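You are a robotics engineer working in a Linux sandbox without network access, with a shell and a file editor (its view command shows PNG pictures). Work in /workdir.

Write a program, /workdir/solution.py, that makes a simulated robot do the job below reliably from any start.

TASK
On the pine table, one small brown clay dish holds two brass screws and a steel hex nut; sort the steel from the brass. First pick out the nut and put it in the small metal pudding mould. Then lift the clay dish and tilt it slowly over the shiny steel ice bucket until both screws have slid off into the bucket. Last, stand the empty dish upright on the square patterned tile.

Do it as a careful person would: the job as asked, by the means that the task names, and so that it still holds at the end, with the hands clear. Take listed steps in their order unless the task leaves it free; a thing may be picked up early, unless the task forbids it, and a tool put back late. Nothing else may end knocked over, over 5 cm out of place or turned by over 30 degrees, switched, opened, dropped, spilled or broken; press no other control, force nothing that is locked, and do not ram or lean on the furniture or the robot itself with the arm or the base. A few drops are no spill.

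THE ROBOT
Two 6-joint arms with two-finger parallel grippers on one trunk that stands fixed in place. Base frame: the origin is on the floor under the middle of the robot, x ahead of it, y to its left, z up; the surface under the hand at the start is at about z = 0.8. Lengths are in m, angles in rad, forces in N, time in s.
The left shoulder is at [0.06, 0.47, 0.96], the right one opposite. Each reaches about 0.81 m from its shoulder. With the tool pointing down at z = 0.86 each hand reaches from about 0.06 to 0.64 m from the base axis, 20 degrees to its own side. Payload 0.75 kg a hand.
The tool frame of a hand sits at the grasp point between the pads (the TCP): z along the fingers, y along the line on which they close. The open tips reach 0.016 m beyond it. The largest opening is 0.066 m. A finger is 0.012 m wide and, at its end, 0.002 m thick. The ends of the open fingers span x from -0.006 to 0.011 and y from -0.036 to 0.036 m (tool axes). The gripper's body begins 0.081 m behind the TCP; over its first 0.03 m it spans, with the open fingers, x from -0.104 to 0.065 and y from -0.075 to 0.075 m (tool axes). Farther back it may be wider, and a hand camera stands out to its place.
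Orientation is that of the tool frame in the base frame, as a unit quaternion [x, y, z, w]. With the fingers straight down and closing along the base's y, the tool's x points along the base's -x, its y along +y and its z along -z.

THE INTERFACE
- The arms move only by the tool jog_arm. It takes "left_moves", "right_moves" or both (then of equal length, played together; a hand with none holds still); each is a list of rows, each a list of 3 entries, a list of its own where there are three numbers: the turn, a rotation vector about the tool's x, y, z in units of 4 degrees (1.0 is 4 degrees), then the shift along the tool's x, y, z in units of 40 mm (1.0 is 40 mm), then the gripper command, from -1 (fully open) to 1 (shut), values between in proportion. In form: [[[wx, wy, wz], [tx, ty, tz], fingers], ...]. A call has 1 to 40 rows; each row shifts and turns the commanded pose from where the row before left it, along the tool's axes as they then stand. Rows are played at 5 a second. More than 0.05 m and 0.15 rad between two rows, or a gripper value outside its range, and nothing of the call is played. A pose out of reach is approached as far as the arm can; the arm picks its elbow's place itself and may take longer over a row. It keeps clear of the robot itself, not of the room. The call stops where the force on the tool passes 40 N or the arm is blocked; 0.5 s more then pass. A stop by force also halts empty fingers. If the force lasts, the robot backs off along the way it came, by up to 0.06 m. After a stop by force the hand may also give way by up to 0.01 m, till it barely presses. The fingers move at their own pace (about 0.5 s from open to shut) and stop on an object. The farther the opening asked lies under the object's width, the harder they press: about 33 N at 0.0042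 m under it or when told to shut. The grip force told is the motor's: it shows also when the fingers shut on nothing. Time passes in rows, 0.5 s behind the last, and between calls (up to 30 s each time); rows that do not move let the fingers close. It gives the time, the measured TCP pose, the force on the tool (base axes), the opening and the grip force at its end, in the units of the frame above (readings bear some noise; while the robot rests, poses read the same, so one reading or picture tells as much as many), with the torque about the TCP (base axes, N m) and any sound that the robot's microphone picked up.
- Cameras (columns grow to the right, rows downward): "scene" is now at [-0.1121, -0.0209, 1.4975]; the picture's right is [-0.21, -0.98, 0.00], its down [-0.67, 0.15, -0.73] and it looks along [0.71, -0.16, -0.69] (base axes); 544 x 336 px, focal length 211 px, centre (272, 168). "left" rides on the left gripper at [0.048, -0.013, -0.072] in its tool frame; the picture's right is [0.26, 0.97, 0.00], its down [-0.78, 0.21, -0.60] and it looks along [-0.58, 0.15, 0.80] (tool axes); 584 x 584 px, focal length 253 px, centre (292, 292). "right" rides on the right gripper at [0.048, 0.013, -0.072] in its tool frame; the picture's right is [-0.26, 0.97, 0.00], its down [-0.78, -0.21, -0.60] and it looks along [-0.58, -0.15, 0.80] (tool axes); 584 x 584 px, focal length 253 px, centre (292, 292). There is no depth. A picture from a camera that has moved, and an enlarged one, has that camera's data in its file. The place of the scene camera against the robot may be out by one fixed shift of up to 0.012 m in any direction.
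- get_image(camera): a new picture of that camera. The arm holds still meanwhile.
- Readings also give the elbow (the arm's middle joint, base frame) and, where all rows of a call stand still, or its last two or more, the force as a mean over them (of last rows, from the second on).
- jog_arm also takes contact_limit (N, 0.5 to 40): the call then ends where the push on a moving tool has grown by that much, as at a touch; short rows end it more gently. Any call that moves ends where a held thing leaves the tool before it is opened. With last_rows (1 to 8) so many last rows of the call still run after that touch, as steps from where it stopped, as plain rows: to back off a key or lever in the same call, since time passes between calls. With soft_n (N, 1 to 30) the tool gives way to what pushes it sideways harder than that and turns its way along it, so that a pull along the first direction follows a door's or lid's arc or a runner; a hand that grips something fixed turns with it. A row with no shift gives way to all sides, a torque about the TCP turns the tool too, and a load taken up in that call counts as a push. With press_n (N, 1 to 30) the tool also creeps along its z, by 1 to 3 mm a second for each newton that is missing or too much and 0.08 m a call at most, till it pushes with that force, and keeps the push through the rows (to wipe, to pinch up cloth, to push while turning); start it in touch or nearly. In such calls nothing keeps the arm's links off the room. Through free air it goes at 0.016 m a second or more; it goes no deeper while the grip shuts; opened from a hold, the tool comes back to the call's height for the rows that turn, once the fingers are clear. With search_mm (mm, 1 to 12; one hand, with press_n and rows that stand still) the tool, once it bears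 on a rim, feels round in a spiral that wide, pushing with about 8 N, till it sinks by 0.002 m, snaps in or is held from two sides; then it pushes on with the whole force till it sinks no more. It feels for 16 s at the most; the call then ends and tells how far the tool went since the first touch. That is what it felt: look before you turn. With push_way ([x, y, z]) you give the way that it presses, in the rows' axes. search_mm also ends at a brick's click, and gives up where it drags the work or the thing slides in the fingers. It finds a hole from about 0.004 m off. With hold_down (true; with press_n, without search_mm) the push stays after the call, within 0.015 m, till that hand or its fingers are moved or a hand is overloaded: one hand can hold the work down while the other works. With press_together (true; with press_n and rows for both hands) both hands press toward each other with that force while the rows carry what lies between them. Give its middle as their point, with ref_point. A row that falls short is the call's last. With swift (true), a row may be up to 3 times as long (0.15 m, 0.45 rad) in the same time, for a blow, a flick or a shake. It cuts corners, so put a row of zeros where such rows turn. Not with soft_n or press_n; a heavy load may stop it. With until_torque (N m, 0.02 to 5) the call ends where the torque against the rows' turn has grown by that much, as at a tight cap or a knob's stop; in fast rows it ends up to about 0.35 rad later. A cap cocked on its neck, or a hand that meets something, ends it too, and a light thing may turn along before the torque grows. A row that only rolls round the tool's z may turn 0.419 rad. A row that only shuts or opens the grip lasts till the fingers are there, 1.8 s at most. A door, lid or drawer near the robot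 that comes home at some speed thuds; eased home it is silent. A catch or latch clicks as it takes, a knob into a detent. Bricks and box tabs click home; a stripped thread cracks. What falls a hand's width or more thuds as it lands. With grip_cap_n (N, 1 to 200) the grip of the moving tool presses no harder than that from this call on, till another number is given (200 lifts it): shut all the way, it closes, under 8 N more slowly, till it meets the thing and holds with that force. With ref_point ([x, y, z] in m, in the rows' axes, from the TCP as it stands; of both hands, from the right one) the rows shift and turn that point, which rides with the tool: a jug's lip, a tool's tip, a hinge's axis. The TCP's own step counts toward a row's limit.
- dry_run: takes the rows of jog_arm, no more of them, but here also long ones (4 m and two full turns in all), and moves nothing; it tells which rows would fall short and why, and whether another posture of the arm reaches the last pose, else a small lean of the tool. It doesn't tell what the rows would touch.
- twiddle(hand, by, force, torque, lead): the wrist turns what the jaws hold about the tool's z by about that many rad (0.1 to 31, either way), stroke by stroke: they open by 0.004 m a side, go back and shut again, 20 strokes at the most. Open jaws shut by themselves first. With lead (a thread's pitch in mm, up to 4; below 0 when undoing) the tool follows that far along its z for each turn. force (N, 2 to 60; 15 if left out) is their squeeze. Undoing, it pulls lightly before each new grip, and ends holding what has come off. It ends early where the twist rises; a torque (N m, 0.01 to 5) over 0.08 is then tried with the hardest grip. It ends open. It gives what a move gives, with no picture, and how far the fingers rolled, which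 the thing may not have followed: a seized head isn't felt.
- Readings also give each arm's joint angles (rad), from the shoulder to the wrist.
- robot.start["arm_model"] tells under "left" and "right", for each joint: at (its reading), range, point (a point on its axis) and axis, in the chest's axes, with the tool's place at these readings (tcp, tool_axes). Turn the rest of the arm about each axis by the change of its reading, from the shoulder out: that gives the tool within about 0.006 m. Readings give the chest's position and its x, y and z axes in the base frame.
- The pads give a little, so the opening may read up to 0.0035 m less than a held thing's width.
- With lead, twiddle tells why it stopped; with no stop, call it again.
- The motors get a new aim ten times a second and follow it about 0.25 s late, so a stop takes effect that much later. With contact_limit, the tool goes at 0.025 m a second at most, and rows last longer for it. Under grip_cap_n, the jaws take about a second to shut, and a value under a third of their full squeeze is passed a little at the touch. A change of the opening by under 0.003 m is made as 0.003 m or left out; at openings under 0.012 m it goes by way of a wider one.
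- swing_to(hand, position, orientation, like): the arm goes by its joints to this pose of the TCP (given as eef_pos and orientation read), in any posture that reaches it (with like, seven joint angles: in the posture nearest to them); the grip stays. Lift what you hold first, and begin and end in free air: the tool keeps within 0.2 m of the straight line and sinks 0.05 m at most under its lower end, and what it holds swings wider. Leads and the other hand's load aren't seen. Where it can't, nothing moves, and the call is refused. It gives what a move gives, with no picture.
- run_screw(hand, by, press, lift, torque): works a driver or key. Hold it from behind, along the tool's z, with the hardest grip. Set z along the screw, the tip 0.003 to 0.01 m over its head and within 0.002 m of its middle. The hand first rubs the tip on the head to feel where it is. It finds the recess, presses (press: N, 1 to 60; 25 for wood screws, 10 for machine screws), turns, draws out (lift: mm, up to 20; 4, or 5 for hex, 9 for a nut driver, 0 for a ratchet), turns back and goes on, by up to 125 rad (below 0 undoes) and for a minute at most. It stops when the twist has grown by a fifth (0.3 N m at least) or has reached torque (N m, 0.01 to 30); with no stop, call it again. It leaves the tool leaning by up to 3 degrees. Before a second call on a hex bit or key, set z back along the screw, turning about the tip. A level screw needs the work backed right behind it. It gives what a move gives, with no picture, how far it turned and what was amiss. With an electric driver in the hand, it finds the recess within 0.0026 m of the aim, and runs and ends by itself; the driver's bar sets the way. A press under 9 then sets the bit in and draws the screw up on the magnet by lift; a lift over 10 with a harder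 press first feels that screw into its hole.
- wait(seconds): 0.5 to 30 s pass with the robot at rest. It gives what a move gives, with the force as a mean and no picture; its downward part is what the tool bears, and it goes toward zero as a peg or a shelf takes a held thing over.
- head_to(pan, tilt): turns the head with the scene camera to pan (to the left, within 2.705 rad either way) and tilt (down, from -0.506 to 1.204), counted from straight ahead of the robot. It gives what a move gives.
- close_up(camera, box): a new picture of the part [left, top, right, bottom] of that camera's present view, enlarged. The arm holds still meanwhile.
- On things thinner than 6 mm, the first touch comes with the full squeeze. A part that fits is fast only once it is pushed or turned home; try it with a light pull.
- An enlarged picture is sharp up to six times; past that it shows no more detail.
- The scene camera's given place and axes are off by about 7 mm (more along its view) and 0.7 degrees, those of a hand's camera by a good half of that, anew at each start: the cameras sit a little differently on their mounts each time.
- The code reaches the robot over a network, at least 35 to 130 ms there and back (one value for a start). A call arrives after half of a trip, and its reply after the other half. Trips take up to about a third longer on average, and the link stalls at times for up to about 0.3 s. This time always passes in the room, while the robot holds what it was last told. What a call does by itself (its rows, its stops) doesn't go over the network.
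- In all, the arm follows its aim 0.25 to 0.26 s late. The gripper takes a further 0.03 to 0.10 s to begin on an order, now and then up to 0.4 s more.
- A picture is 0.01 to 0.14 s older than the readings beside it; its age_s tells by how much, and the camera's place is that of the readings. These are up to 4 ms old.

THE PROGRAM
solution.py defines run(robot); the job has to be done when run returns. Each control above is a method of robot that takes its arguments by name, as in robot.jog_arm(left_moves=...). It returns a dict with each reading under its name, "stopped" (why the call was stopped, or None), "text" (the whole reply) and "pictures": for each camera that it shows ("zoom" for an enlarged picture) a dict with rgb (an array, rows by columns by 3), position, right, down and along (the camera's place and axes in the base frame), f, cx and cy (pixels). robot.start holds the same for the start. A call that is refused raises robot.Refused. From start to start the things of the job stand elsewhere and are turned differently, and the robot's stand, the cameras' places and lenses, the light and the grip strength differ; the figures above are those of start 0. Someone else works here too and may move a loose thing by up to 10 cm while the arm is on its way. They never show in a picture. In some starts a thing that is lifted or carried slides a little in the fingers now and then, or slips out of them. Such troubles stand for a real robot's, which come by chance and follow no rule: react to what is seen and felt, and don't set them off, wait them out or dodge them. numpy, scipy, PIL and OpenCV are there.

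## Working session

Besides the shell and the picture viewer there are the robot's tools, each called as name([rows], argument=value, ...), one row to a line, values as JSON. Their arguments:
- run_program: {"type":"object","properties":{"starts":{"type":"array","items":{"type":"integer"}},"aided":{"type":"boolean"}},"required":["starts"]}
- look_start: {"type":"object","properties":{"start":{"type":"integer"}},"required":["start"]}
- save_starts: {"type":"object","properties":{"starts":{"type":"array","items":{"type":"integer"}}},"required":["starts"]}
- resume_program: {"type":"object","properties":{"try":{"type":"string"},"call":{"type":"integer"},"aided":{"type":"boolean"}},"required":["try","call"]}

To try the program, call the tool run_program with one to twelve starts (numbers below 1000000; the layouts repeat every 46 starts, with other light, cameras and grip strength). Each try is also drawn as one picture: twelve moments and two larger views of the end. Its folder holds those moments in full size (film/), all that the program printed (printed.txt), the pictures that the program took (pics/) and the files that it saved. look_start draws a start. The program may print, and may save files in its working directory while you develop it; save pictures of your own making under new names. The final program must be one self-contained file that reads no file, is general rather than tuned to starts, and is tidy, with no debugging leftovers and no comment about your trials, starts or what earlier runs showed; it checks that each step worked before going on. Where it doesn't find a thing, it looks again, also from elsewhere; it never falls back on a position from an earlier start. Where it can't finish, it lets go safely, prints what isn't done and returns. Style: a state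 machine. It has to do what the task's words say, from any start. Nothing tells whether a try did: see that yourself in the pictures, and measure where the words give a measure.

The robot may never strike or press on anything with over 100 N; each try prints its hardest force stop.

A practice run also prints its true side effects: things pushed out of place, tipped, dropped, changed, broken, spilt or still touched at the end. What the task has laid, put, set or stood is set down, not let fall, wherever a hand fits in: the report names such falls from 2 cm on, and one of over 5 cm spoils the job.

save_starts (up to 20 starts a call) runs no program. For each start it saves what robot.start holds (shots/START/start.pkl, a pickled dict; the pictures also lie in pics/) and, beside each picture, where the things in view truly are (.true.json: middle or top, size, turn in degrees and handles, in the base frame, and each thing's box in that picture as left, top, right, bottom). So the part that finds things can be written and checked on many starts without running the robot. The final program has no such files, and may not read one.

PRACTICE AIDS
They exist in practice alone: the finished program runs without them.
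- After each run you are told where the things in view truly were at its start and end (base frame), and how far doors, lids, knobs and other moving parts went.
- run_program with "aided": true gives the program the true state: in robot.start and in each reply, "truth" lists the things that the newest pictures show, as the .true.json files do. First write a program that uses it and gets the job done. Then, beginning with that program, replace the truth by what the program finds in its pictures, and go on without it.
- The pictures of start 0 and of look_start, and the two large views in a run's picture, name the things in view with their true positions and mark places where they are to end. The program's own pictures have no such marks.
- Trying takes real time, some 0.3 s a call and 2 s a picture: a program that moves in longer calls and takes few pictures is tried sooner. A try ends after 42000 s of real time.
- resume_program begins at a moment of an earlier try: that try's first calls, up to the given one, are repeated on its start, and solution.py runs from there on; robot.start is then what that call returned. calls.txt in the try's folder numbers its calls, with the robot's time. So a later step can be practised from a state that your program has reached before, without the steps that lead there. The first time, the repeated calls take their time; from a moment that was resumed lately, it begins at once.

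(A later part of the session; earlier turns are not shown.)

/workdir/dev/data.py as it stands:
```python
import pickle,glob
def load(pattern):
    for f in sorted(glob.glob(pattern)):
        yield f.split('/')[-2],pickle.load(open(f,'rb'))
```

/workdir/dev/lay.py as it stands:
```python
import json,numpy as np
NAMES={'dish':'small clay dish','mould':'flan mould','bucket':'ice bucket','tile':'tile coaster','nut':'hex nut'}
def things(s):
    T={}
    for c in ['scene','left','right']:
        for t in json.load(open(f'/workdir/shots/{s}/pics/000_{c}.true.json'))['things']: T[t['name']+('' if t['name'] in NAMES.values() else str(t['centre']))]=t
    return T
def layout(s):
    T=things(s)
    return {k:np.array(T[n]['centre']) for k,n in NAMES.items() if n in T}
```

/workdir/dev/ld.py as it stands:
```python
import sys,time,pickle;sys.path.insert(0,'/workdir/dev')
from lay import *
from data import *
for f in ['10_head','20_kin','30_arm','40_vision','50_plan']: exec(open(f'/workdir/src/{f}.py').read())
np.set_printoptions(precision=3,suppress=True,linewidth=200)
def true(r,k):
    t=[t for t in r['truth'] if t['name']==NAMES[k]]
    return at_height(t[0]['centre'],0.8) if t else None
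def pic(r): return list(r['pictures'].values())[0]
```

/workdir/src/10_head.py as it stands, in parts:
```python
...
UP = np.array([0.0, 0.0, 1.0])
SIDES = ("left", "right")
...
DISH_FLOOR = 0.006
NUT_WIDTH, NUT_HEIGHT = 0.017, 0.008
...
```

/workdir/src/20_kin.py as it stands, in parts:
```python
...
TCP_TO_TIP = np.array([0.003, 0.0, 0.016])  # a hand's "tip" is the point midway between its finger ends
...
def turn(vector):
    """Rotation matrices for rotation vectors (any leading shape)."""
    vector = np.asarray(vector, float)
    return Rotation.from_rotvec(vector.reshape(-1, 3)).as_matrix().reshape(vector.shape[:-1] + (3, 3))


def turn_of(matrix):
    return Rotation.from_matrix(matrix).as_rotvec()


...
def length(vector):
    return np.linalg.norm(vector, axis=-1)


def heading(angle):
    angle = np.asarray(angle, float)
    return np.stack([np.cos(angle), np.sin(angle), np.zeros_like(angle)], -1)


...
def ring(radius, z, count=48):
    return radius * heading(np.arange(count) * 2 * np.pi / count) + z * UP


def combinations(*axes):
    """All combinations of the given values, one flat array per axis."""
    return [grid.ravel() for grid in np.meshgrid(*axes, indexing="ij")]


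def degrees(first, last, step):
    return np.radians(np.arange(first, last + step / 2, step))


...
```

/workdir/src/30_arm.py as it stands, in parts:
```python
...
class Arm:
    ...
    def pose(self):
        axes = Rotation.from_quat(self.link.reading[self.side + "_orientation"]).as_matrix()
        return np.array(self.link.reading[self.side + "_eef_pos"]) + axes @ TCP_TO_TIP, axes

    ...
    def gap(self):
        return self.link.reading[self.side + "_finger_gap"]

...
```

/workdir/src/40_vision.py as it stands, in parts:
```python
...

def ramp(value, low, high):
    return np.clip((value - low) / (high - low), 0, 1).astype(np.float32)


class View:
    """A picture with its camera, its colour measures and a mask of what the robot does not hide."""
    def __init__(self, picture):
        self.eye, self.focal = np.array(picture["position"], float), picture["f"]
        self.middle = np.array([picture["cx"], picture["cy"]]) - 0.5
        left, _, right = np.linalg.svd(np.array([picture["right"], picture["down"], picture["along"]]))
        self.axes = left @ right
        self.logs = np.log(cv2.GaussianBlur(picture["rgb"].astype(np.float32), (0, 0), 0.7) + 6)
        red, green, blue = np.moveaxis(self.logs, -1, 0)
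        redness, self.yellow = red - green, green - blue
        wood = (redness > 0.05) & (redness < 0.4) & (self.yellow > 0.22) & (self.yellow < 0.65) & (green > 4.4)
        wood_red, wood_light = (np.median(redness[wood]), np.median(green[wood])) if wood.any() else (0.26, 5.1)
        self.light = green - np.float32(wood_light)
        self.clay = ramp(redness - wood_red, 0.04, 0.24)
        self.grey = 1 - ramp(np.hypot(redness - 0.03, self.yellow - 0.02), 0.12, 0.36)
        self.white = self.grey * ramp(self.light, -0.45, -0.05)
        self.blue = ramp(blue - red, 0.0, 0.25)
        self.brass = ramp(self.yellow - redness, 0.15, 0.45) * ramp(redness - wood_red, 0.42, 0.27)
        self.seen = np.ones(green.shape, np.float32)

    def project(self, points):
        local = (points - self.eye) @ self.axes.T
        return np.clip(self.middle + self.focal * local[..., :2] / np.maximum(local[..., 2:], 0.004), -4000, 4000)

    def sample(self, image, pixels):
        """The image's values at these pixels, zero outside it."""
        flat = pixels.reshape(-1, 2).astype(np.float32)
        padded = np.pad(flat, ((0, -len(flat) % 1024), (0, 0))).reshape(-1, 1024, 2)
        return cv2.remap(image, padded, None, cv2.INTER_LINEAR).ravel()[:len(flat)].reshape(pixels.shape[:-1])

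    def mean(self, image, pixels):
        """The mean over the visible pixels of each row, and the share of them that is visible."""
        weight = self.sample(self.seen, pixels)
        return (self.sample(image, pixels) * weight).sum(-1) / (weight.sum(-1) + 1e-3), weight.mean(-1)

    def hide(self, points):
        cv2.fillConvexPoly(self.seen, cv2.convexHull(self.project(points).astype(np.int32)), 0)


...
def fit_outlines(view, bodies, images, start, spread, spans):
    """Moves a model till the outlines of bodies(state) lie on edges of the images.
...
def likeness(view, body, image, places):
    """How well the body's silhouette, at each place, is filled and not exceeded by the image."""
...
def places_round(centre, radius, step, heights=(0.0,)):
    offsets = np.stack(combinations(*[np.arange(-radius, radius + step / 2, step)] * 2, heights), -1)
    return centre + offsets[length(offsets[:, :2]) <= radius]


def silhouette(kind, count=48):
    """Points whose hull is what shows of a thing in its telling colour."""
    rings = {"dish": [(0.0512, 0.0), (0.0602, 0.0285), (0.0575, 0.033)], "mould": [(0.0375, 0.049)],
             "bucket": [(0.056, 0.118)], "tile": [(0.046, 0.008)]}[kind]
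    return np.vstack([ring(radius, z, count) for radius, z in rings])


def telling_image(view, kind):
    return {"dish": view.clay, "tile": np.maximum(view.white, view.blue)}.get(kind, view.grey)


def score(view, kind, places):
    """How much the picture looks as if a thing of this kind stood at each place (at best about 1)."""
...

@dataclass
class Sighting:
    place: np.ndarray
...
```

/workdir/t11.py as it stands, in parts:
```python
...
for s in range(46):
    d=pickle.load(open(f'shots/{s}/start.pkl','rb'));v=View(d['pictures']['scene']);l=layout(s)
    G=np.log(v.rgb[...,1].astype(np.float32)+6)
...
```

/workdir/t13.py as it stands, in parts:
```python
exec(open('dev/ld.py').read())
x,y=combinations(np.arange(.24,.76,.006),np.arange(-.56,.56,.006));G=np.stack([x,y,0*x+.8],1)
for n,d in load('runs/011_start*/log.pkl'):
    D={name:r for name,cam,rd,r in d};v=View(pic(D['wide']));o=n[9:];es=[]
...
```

```bash
cd /workdir; python - <<'E'
s=open('src/40_vision.py').read()
s=s.replace('"bucket": [(0.056, 0.118)]','"bucket": [(0.0625, 0.118)]')
s=s.replace('''        self.seen = np.ones(green.shape, np.float32)
''','''        self.seen = np.ones(green.shape, np.float32)
        self.tip, self.lean = None, np.eye(3)

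    def straighten(self, lean):
        """Turns a hand camera about the hand's tip, so that what seemed to lean like this stands upright."""
        self.eye, self.axes, self.lean = self.tip + (self.eye - self.tip) @ lean, self.axes @ lean, self.lean @ lean
''')
s=s[:s.index('@dataclass\nclass Sighting')]
s+='''def locate(view, kind, places):
    """Where among these places a thing of this kind stands, or None.  A hand's view is straightened by it."""
    scores = score(view, kind, places)
    place, near = places[np.argmax(scores)], view.tip is not None
    if scores.max() < LEAST_SCORE[kind]:
        return None
    if kind == "tile":
        return places[scores > 0.85 * scores.max()].mean(0)
    bodies, images = [silhouette(kind)], [telling_image(view, kind)]
    if near and kind == "dish":
        bodies, images = bodies + [ring(0.046, DISH_FLOOR)], images + [-view.yellow]
    spread = [0.02, 0.02, *([0.01, 0.05, 0.05] if near else [1e-5] * 3), 1e-5]
    state, share = fit_outlines(view, lambda s: [s[:3] + body @ turn(s[3:]).T for body in bodies], images,
                                np.r_[place, 0, 0, 0], spread, (24, 16, 10, 6, 4, 3) if near else (6, 4, 3))
    view.note = (scores.max(), share)
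    if share < 0.5:
        return None
    if not near:
        return state[:3]
    view.straighten(turn(state[3:]))
    return view.tip + (state[:3] - view.tip) @ turn(state[3:])


def finger_body(gap, sign, backs, pad=0.0):
    """Corners of a stretch of one finger, from the tip in tool axes."""
    back, front, outer = combinations(backs, [0, 1], [0, 1])
    x = np.where(front, 0.006 + 0.2 * back + pad, -0.004 - 0.34 * back - pad)
    y = gap / 2 + np.where(outer, 0.0015 + 0.44 * back + pad, 0.093 * back - pad)
    return np.stack([x, sign * y, pad - back], -1)


def camera_error(view, pose, gap):
    """By how much, in tool axes, the fingers show shifted in their own camera; None if they can't be made out."""
    tip, axes = pose
    dark = 1 - np.exp(view.light / 2)
    shifts = places_round(np.zeros(3), 0.014, 0.001)
    ends = [finger_body(gap, sign, [0, 0.02]) @ axes.T for sign in (-1, 1)]
    shift = shifts[np.argmax(sum(likeness(view, end, dark, tip + shifts @ axes.T) for end in ends))]
    view.seen[:] = 0
    for end in ends:
        centre = view.project(tip + axes @ shift + end[:4].mean(0))
        cv2.circle(view.seen, tuple(centre.astype(int).tolist()), int(0.28 * view.focal), 1, -1)
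    fingers = [finger_body(gap, sign, [0, 0.04]) for sign in (-1, 1)]
    shift, share = fit_outlines(view, lambda s: [tip + (finger + s) @ axes.T for finger in fingers], [dark] * 2,
                                shift, [0.005] * 3, (10, 6, 4, 3))
    view.note = share
    return shift if share > 0.6 else None


def flatten(view, image, centre, radius, step):
    """The image as it lies on the level plane through this centre, and the places of its cells."""
    offsets = np.arange(-radius, radius + step / 2, step)
    places = centre + np.stack([*np.meshgrid(offsets, offsets, indexing="ij"), np.zeros((len(offsets),) * 2)], -1)
    return view.sample(image * view.seen, view.project(places)), places


def hexagon(angle):
    return NUT_WIDTH / np.sqrt(3) * heading(angle + degrees(30, 330, 60))


def find_nut(view, ground, radius):
    """The nut lying flat near this point of the ground: the point under it and the bearing of a face, or None."""
    step = 0.0007
    flat, places = flatten(view, view.white, ground + NUT_HEIGHT * UP, radius + 0.014, step)
    x, y = np.meshgrid(*[np.arange(-20, 21) * step] * 2, indexing="ij")
    angles, scores = degrees(0, 55, 5), []
    for angle in angles:
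        across = np.abs(np.stack([x, y, 0 * x], -1) @ heading(angle + degrees(0, 120, 60)).T).max(-1)
        face, rim, hole = (across < 0.008) & (across > 0.005), (across > 0.0092) & (across < 0.012), across < 0.003
        pattern = face / face.sum() - rim / rim.sum() - 0.5 * hole / hole.sum()
        scores.append(cv2.filter2D(flat, -1, pattern.astype(np.float32), borderType=cv2.BORDER_CONSTANT))
    best = np.unravel_index(np.argmax(scores), np.shape(scores))
    view.note = np.max(scores),
    if np.max(scores) < 0.3:
        return None
    state, share = fit_outlines(view, lambda s: [s[:3] + hexagon(s[3])], [view.white],
                                np.r_[places[best[1:]], angles[best[0]]], [0.003, 0.003, 1e-5, 0.2], (4, 3))
    view.note = np.max(scores), share
    return state[:3] - NUT_HEIGHT * UP, state[3]


def find_brass(view, ground, radius):
    """Points, a millimetre apart, that brass covers near this point of the ground."""
    flat, places = flatten(view, view.brass, ground + 0.003 * UP, radius, 0.001)
    solid = cv2.morphologyEx((flat > 0.4).astype(np.uint8), cv2.MORPH_OPEN, np.ones((2, 2), np.uint8)) > 0
    return places[solid & (length((places - ground)[..., :2]) < radius)]


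def hand_view(picture, pose, gap, error, lean):
    view = View(picture)
    view.tip, view.eye = pose[0], view.eye - pose[1] @ error
    for sign in (-1, 1):
        view.hide(pose[0] + finger_body(gap, sign, [0, 0.065], 0.0012) @ pose[1].T)
        view.hide(pose[0] + finger_body(gap, sign, [0.055, 0.08], 0.002) @ pose[1].T)
    view.straighten(lean)
    return view
'''
s=s.replace('''def ramp(''','''LEAST_SCORE = {"dish": 0.6, "mould": 0.65, "bucket": 0.6, "tile": 0.45}


def ramp(''')
open('src/40_vision.py','w').write(s)
E
cat >> dev/ld.py <<'E'
def pose_of(rd,h):
    axes=Rotation.from_quat(rd[h+'_orientation']).as_matrix();return np.array(rd[h+'_eef_pos'])+axes@TCP_TO_TIP,axes
E
cat > t14.py <<'E'
exec(open('dev/ld.py').read())
E={h:[] for h in SIDES}
for s in range(46):
    d=pickle.load(open(f'shots/{s}/start.pkl','rb'))
    for h in SIDES:
        v=View(d['pictures'][h]);p=pose_of(d,h);e=camera_error(v,p,d[h+'_finger_gap'])
        if v.note<0.9: print(s,h,v.note,e)
        if e is not None:E[h].append(np.r_[e,(v.eye-p[0])@p[1]]*1000)
for h in SIDES: print(h,np.mean(E[h],0),np.std(E[h],0),np.abs(E[h]).max(0))
for n,d in load('runs/011_start*/log.pkl'):
    err={h:camera_error(View(d[0][3]['pictures'][h]),pose_of(d[0][2],h),0.066) for h in SIDES}
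    for name,h,rd,r in d:
        if h not in SIDES: continue
        k='mould' if name[0]=='m' else 'dish';t=true(r,k);p=pose_of(rd,h);g=rd[h+'_finger_gap']
        if t is None: print('no truth');continue
        e2=camera_error(View(pic(r)),p,g)
        v=hand_view(pic(r),p,g,err[h],np.eye(3));t0=time.time()
        pl=locate(v,k,places_round(t+[.01,.01,0],.05,.005,[-.01,0,.01]))
        o='%s %-9s %-5s de %s'%(n[9:],name,h,None if e2 is None else ((e2-err[h])*1000).round(1))
        if pl is None: print(o,'NONE',getattr(v,'note',None));continue
        o+=' e %s lean %s %s'%(((pl-t)*1000).round(1),np.degrees(turn_of(v.lean))[:2].round(1),np.round(v.note,2))
        if k=='dish':
            nut=find_nut(v,pl+UP*DISH_FLOOR,.04);o+=' nut %s %s br %d'%(None if nut is None else (((nut[0]-pl)[:2]*1000).round(1),round(np.degrees(nut[1]))),np.round(v.note,2),len(find_brass(v,pl+UP*DISH_FLOOR,.048)))
        print(o.replace('array',''))
E
python t14.py
```

```text
3 left 0.8055555555555556 [-0.001  0.005  0.   ]
4 left 0.7222222222222222 [-0.     0.    -0.003]
5 left 0.7567567567567568 [ 0.    -0.001 -0.003]
7 left 0.8378378378378378 [-0.001 -0.     0.004]
11 left 0.8378378378378378 [ 0.    -0.003 -0.002]
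12 left 0.6111111111111112 [ 0.     0.008 -0.005]
13 left 0.8055555555555556 [-0.006  0.     0.004]
17 left 0.8378378378378378 [-0.002 -0.003  0.002]
18 left 0.8108108108108109 [0.002 0.002 0.001]
19 left 0.7027027027027027 [-0.    -0.001 -0.   ]
21 left 0.7837837837837838 [-0.004 -0.002  0.002]
22 left 0.8285714285714286 [-0.006  0.006 -0.   ]
24 left 0.8888888888888888 [-0.007  0.005  0.005]
25 left 0.7777777777777778 [0.    0.005 0.001]
26 left 0.8648648648648649 [ 0.001 -0.    -0.   ]
31 left 0.7878787878787878 [ 0.006 -0.001 -0.008]
32 left 0.8108108108108109 [-0.002  0.003 -0.001]
33 left 0.8108108108108109 [ 0.003 -0.001 -0.   ]
34 left 0.8888888888888888 [-0.004  0.001 -0.001]
35 left 0.8571428571428571 [ 0.003  0.001 -0.006]
37 left 0.8918918918918919 [-0.     0.006  0.004]
38 left 0.75 [ 0.002  0.001 -0.003]
39 left 0.7837837837837838 [-0.001 -0.003 -0.001]
40 left 0.8378378378378378 [0.003 0.005 0.001]
41 left 0.8571428571428571 [-0.002  0.001 -0.005]
42 left 0.8888888888888888 [-0.007  0.004  0.005]
43 left 0.7714285714285715 [ 0.001  0.003 -0.005]
43 right 0.8 [-0.     0.005  0.001]
45 left 0.8888888888888888 [ 0.007  0.    -0.008]
45 right 0.8484848484848485 [-0.002  0.003 -0.002]
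left [ -0.949   1.839  -0.888  44.594 -11.049 -88.822] [3.052 2.584 3.648 0.158 0.145 0.167] [ 7.088  7.918  9.432 44.938 11.369 89.125]
right [ -1.572   2.124  -0.438  44.152  14.747 -88.009] [3.7   2.536 3.424 0.354 0.17  0.276] [ 9.853  8.253 11.815 45.856 15.344 88.555]
1 nut0.05   left  de None e [-1.8 -0.2  3.8] lean [-0.7  0.6] [0.87 0.98] nut (([10.1,  0.3]), 31) [0.99 1.  ] br 159
1 nut0.022  left  de None e [-2.1 -0.1  2.5] lean [-0.5  1. ] [0.76 0.69] nut (([11.,  0.]), 29) [0.97 1.  ] br 169
1 rim0.045  left  de [ 0.3 -0.1  0.1] e [-0.1 -0.2  5.8] lean [-1.4 -0.3] [0.78 0.91] nut (([10.3,  0.6]), 29) [0.98 1.  ] br 170
1 mould0.09 left  de [0.3 0.  0. ] e [-1.  -1.6  3.1] lean [-1.1  0.1] [1. 1.]
1 mould0.06 left  de [0.2 0.1 0.1] e [-1.  -1.3  2.3] lean [-1.3  0. ] [1. 1.]
1 nut0.05   right de [-0.1 -0.1 -0.9] e [ 1.1 -4.1  1.3] lean [4.  2.7] [0.94 0.99] nut (([10. , -0.4]), 30) [0.98 1.  ] br 211
1 nut0.022  right de None NONE (np.float32(0.7184957), np.float64(0.21428571428571427))
1 rim0.045  right de [-0.1 -0.3 -0.2] e [ 2.2 -5.7  5.9] lean [2.8 3.1] [0.81 0.98] nut (([ 9.8, -1.2]), 29) [0.94 0.62] br 211
13 mould0.09 left  de [ 1.5 -0.2 -3.4] e [ 0.4  4.6 -1. ] lean [1.8 1. ] [1. 1.]
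13 mould0.06 left  de [ 1.9 -0.2 -3.5] e [ 0.5  4.9 -2.6] lean [1.5 1.1] [0.99 1.  ]
13 nut0.05   right de [ 0.  -0.  -0.8] e [-1.   1.2  1.6] lean [0.3 0.2] [0.85 0.98] nut (([10.1, -0.3]), 31) [0.96 0.88] br 225
13 nut0.022  right de None NONE (np.float32(0.78747314), np.float64(0.1223021582733813))
13 rim0.045  right de None e [-2.   4.   3.3] lean [-3.6 -3.8] [0.79 0.77] nut (([12.6, -3. ]), 31) [0.92 0.67] br 57
13 mould0.09 right de [ 0.5  0.2 -1.7] e [-0.3 -0.3  0.6] lean [-0.4 -0.2] [1. 1.]
13 mould0.06 right de [ 0.2  0.3 -1.4] e [-0.9 -0.5 -0.5] lean [-0.  -0.8] [0.99 0.98]
23 mould0.09 left  de [-0.4 -0.3  0.7] e [ 7.3 -3.9  0.2] lean [ 0.7 -0.4] [1. 1.]
23 mould0.06 left  de [-0.4 -0.4  0.4] e [ 6.9 -3.   0.3] lean [ 0.3 -0.3] [1. 1.]
23 nut0.05   right de None e [ 5.1  0.7 -5.4] lean [-3.4 -2.1] [0.91 0.99] nut (([10.4,  0.5]), 34) [1. 1.] br 126
23 nut0.022  right de None e [ 4.7  0.8 -5.7] lean [-3.3 -1.8] [0.94 0.99] nut (([10.5,  0.5]), 35) [1. 1.] br 144
23 rim0.045  right de None e [ 5.6  6.7 -2. ] lean [-2.8 -2.6] [0.92 0.98] nut (([10.4,  0.3]), 34) [0.98 1.  ] br 70
23 mould0.09 right de [-1.4 -2.2  3.1] e [ 5.8  2.3 -9.5] lean [-1.3 -2.6] [1. 1.]
23 mould0.06 right de [-1.3 -1.9  2.8] e [ 4.2  2.1 -9.7] lean [-1.  -2.5] [0.93 0.97]
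27 mould0.09 left  de [ 0.6 -0.1 -2.3] e [-0.9  3.9 -1.7] lean [-0.1  1.9] [1. 1.]
27 mould0.06 left  de [ 1.  -0.2 -2.3] e [-0.7  4.8 -2.1] lean [-0.3  1.7] [1. 1.]
27 nut0.05   right de [ 0.3 -0.1 -0.6] e [-0.5 -2.9  2.1] lean [0.3 1.6] [0.9  0.95] nut (([10.3,  0.2]), 34) [0.99 1.  ] br 195
27 nut0.022  right de None e [-0.7 -2.8  1.4] lean [0.6 1.3] [0.94 0.84] nut (([10.3,  0.9]), 31) [0.96 0.8 ] br 180
27 rim0.045  right de None e [-1.6 -2.1  2.8] lean [0.3 1.5] [0.87 1.  ] nut (([11.2,  0.1]), 30) [0.96 0.92] br 132
34 nut0.05   left  de [ 0.  -0.4  0.1] e [-1.3 -7.1  5. ] lean [ 1.  -2.2] [0.89 0.98] nut (([10.4, -0.4]), 29) [1. 1.] br 158
34 nut0.022  left  de None e [-1.8 -7.2  4.3] lean [ 0.8 -2.1] [0.9  0.96] nut (([10.3, -0.4]), 28) [0.97 1.  ] br 174
34 rim0.045  left  de [ 0.2 -0.   0.1] e [-1.5 -5.3  4.3] lean [ 0.1 -2.3] [0.84 1.  ] nut (([10.6, -0. ]), 32) [1. 1.] br 38
34 mould0.09 left  de [ 0.2 -0.2  0. ] e [0.5 2.  0.7] lean [ 1.5 -1.5] [1. 1.]
34 mould0.06 left  de [-0.3 -0.1 -0.2] e [-0.4  1.6  0.2] lean [ 1.5 -2.1] [0.99 1.  ]
37 nut0.05   left  de [ 0.9 -0.7 -2.9] e [ 2.6  9.3 -1.5] lean [-0.2  2.7] [0.94 0.99] nut (([10.3,  0. ]), 29) [0.99 1.  ] br 160
37 nut0.022  left  de None e [ 2.5 10.1 -2.1] lean [-0.   2.8] [0.9  0.72] nut (([10.2,  0.2]), 29) [0.98 1.  ] br 132
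37 rim0.045  left  de [ 0.6 -0.4 -0.9] e [2.4 6.3 3.3] lean [-1.   2.4] [0.84 0.96] nut (([10.2,  0.2]), 28) [0.97 1.  ] br 186
37 mould0.09 left  de [ 0.7 -0.6 -1.6] e [-3.3  0.8 -0.3] lean [-0.5  2.5] [1.   0.99]
37 mould0.06 left  de [ 0.8 -0.4 -1.5] e [-3.1  2.8 -0.9] lean [-0.6  2. ] [1. 1.]
41 nut0.05   left  de None NONE (np.float32(0.9230615), np.float64(0.4195804195804196))
41 nut0.022  left  de None NONE (np.float32(0.9073975), np.float64(0.3660130718954248))
41 rim0.045  left  de [ 0.1  0.1 -0. ] e [0.2 6.6 2.4] lean [-0.9  2.7] [0.85 0.95] nut (([10.4,  1. ]), 34) [1. 1.] br 156
41 mould0.09 left  de [-0.6  0.3  0.7] e [-1.8  0.6  1. ] lean [-0.4  1.7] [1. 1.]
41 mould0.06 left  de [-0.6  0.5  0.9] e [-1.9  1.5  0.3] lean [-0.6  1.2] [0.99 1.  ]
41 nut0.05   right de [-0.3  0.3 -0.4] e [-4.6  6.6  6.5] lean [ 2.3 -0. ] [0.85 0.98] nut (([11. ,  0.1]), 30) [0.99 0.76] br 232
41 nut0.022  right de None NONE None
41 rim0.045  right de [-0.2  0.1  0. ] e [-3.2  1.2  5.2] lean [0.6 0.6] [0.81 0.98] nut (([11.1, -1.1]), 30) [0.94 0.88] br 253
7 nut0.05   left  de None e [ 4.9 14.  -6.4] lean [0. 4.] [0.94 0.99] nut (([10.4,  1.1]), 35) [0.99 1.  ] br 139
7 nut0.022  left  de [ 2.8 -1.4 -6.7] e [ 5.4 14.9 -6.8] lean [0.  3.8] [0.84 0.68] nut (([10.1,  1.3]), 35) [0.98 1.  ] br 138
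7 rim0.045  left  de [ 0.8 -0.7 -1.5] e [ 2.7 15.4 -3. ] lean [1.  4.6] [0.81 1.  ] nut (([10.3,  1.4]), 36) [1. 1.] br 135
7 mould0.09 left  de [ 1.  -0.4 -2. ] e [-1.4  6.9  1. ] lean [0.1 3.7] [0.79 0.85]
7 mould0.06 left  de [ 1.  -0.3 -1.8] e [-0.7  7.5  0.5] lean [0.3 4.3] [0.78 0.84]
7 nut0.05   right de [ 0.1  0.1 -0.8] NONE (np.float32(0.9208169), np.float64(0.38571428571428573))
7 nut0.022  right de None e [-1.4 -5.2  1.1] lean [4.8 3.8] [0.9  0.85] nut (([10.1, -1.1]), 26) [0.99 1.  ] br 178
7 rim0.045  right de [-0.1 -0.3 -0.2] e [-0.9 -9.1  3.5] lean [3.9 2.8] [0.84 0.99] nut (([11. , -1.2]), 28) [0.98 1.  ] br 79
```

```bash
cd /workdir; cat > t15.py <<'E'
exec(open('dev/ld.py').read())
ims=[]
for n,d in load('runs/011_start*/log.pkl'):
    D={name:r for name,cam,rd,r in d};t=true(D['full'],'dish');w=View(pic(D['wide']));pl=locate(w,'dish',places_round(t,.05,.005))
    p=pic(D['dish']);v=View(p);pl=locate(v,'dish',places_round(pl,.004,.001)) if 0 else pl
    nut=find_nut(v,pl+UP*DISH_FLOOR,.04);br=find_brass(v,pl+UP*DISH_FLOOR,.048)
    print(n,((nut[0]-pl)*1000).round(1),round(np.degrees(nut[1])),v.note,len(br))
    f=lambda im:flatten(v,im.astype(np.float32),pl+UP*.014,.06,.00055)[0][::-1,::-1]
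    g=lambda a:cv2.cvtColor((np.clip(a,0,1)*255).astype(np.uint8),cv2.COLOR_GRAY2BGR)
    ims.append(np.vstack([np.stack([f(p['rgb'][...,c]) for c in(2,1,0)],-1).astype(np.uint8),g(f(v.white)),g(f(v.brass))]))
cv2.imwrite('v/a.png',np.hstack(ims))
E
python t15.py
```

```text
011_start1 [11.   0.5  6. ] 30 (np.float32(0.9727173), np.float64(1.0)) 79
011_start13 [10.9  0.6  6. ] 29 (np.float32(0.9659565), np.float64(1.0)) 43
011_start23 [11.3  0.3  6. ] 34 (np.float32(0.9839597), np.float64(1.0)) 87
011_start27 [11.2  0.6  6. ] 29 (np.float32(0.97958755), np.float64(1.0)) 106
011_start34 [11.  -0.5  6. ] 31 (np.float32(0.9613934), np.float64(1.0)) 160
011_start37 [11.7  0.5  6. ] 31 (np.float32(0.9756941), np.float64(1.0)) 64
011_start41 [11.7  0.1  6. ] 30 (np.float32(0.981003), np.float64(1.0)) 75
011_start7 [13.4  0.3  6. ] 29 (np.float32(0.9534496), np.float64(1.0)) 70
```

View /workdir/v/a.png

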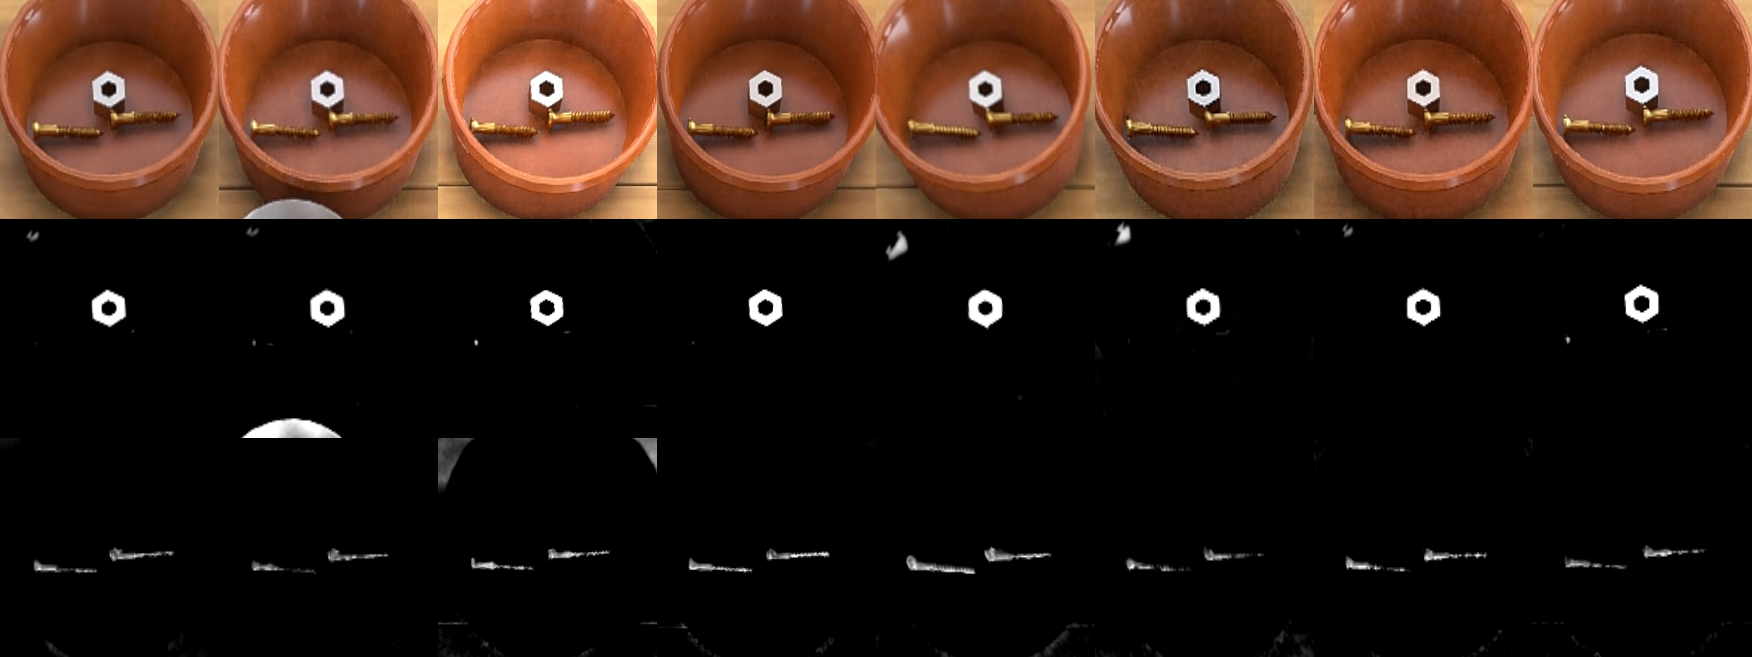

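```bash
cd /workdir; cat > t16.py <<'E'
exec(open('dev/ld.py').read())
ims=[]
for n,d in load('runs/011_start*/log.pkl'):
    err={h:camera_error(View(d[0][3]['pictures'][h]),pose_of(d[0][2],h),0.066) for h in SIDES}
    for name,h,rd,r in d:
        if name not in('rim0.045','dish') : continue
        if name=='dish':
            D={name:r for name,cam,rd,r in d};pl=locate(View(pic(D['wide'])),'dish',places_round(true(D['full'],'dish'),.05,.005));v=View(pic(r))
            if len(ims)%3: continue
        else:
            v=hand_view(pic(r),pose_of(rd,h),rd[h+'_finger_gap'],err[h],np.eye(3));pl=locate(v,'dish',places_round(true(r,'dish'),.05,.005,[-.01,0,.01]))
        R,G,B=np.moveaxis(np.exp(v.logs),-1,0);hue=(G-B)/np.maximum(R-B,10)
        f=lambda im:flatten(v,im.astype(np.float32),pl+UP*.009,.055,.0008)[0][::-1,::-1]
        g=lambda a:cv2.cvtColor((np.clip(a,0,1)*255).astype(np.uint8),cv2.COLOR_GRAY2BGR)
        H=f(hue);Y=f(v.yellow);h0=np.median(H[30:-30,30:-30])
        ims.append(np.vstack([np.stack([f(pic(r)['rgb'][...,c]) for c in(2,1,0)],-1).astype(np.uint8),g(H),g(Y/1.2),g((H>0.44)*(Y>0.55)),g(f(ramp(v.yellow-1.3*(v.logs[...,0]-v.logs[...,1]),0.,.2)*ramp(v.yellow,.45,.6)))]))
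cv2.imwrite('v/a.png',np.hstack(ims[:13]))
E
python t16.py
```

```text
(no output)
```

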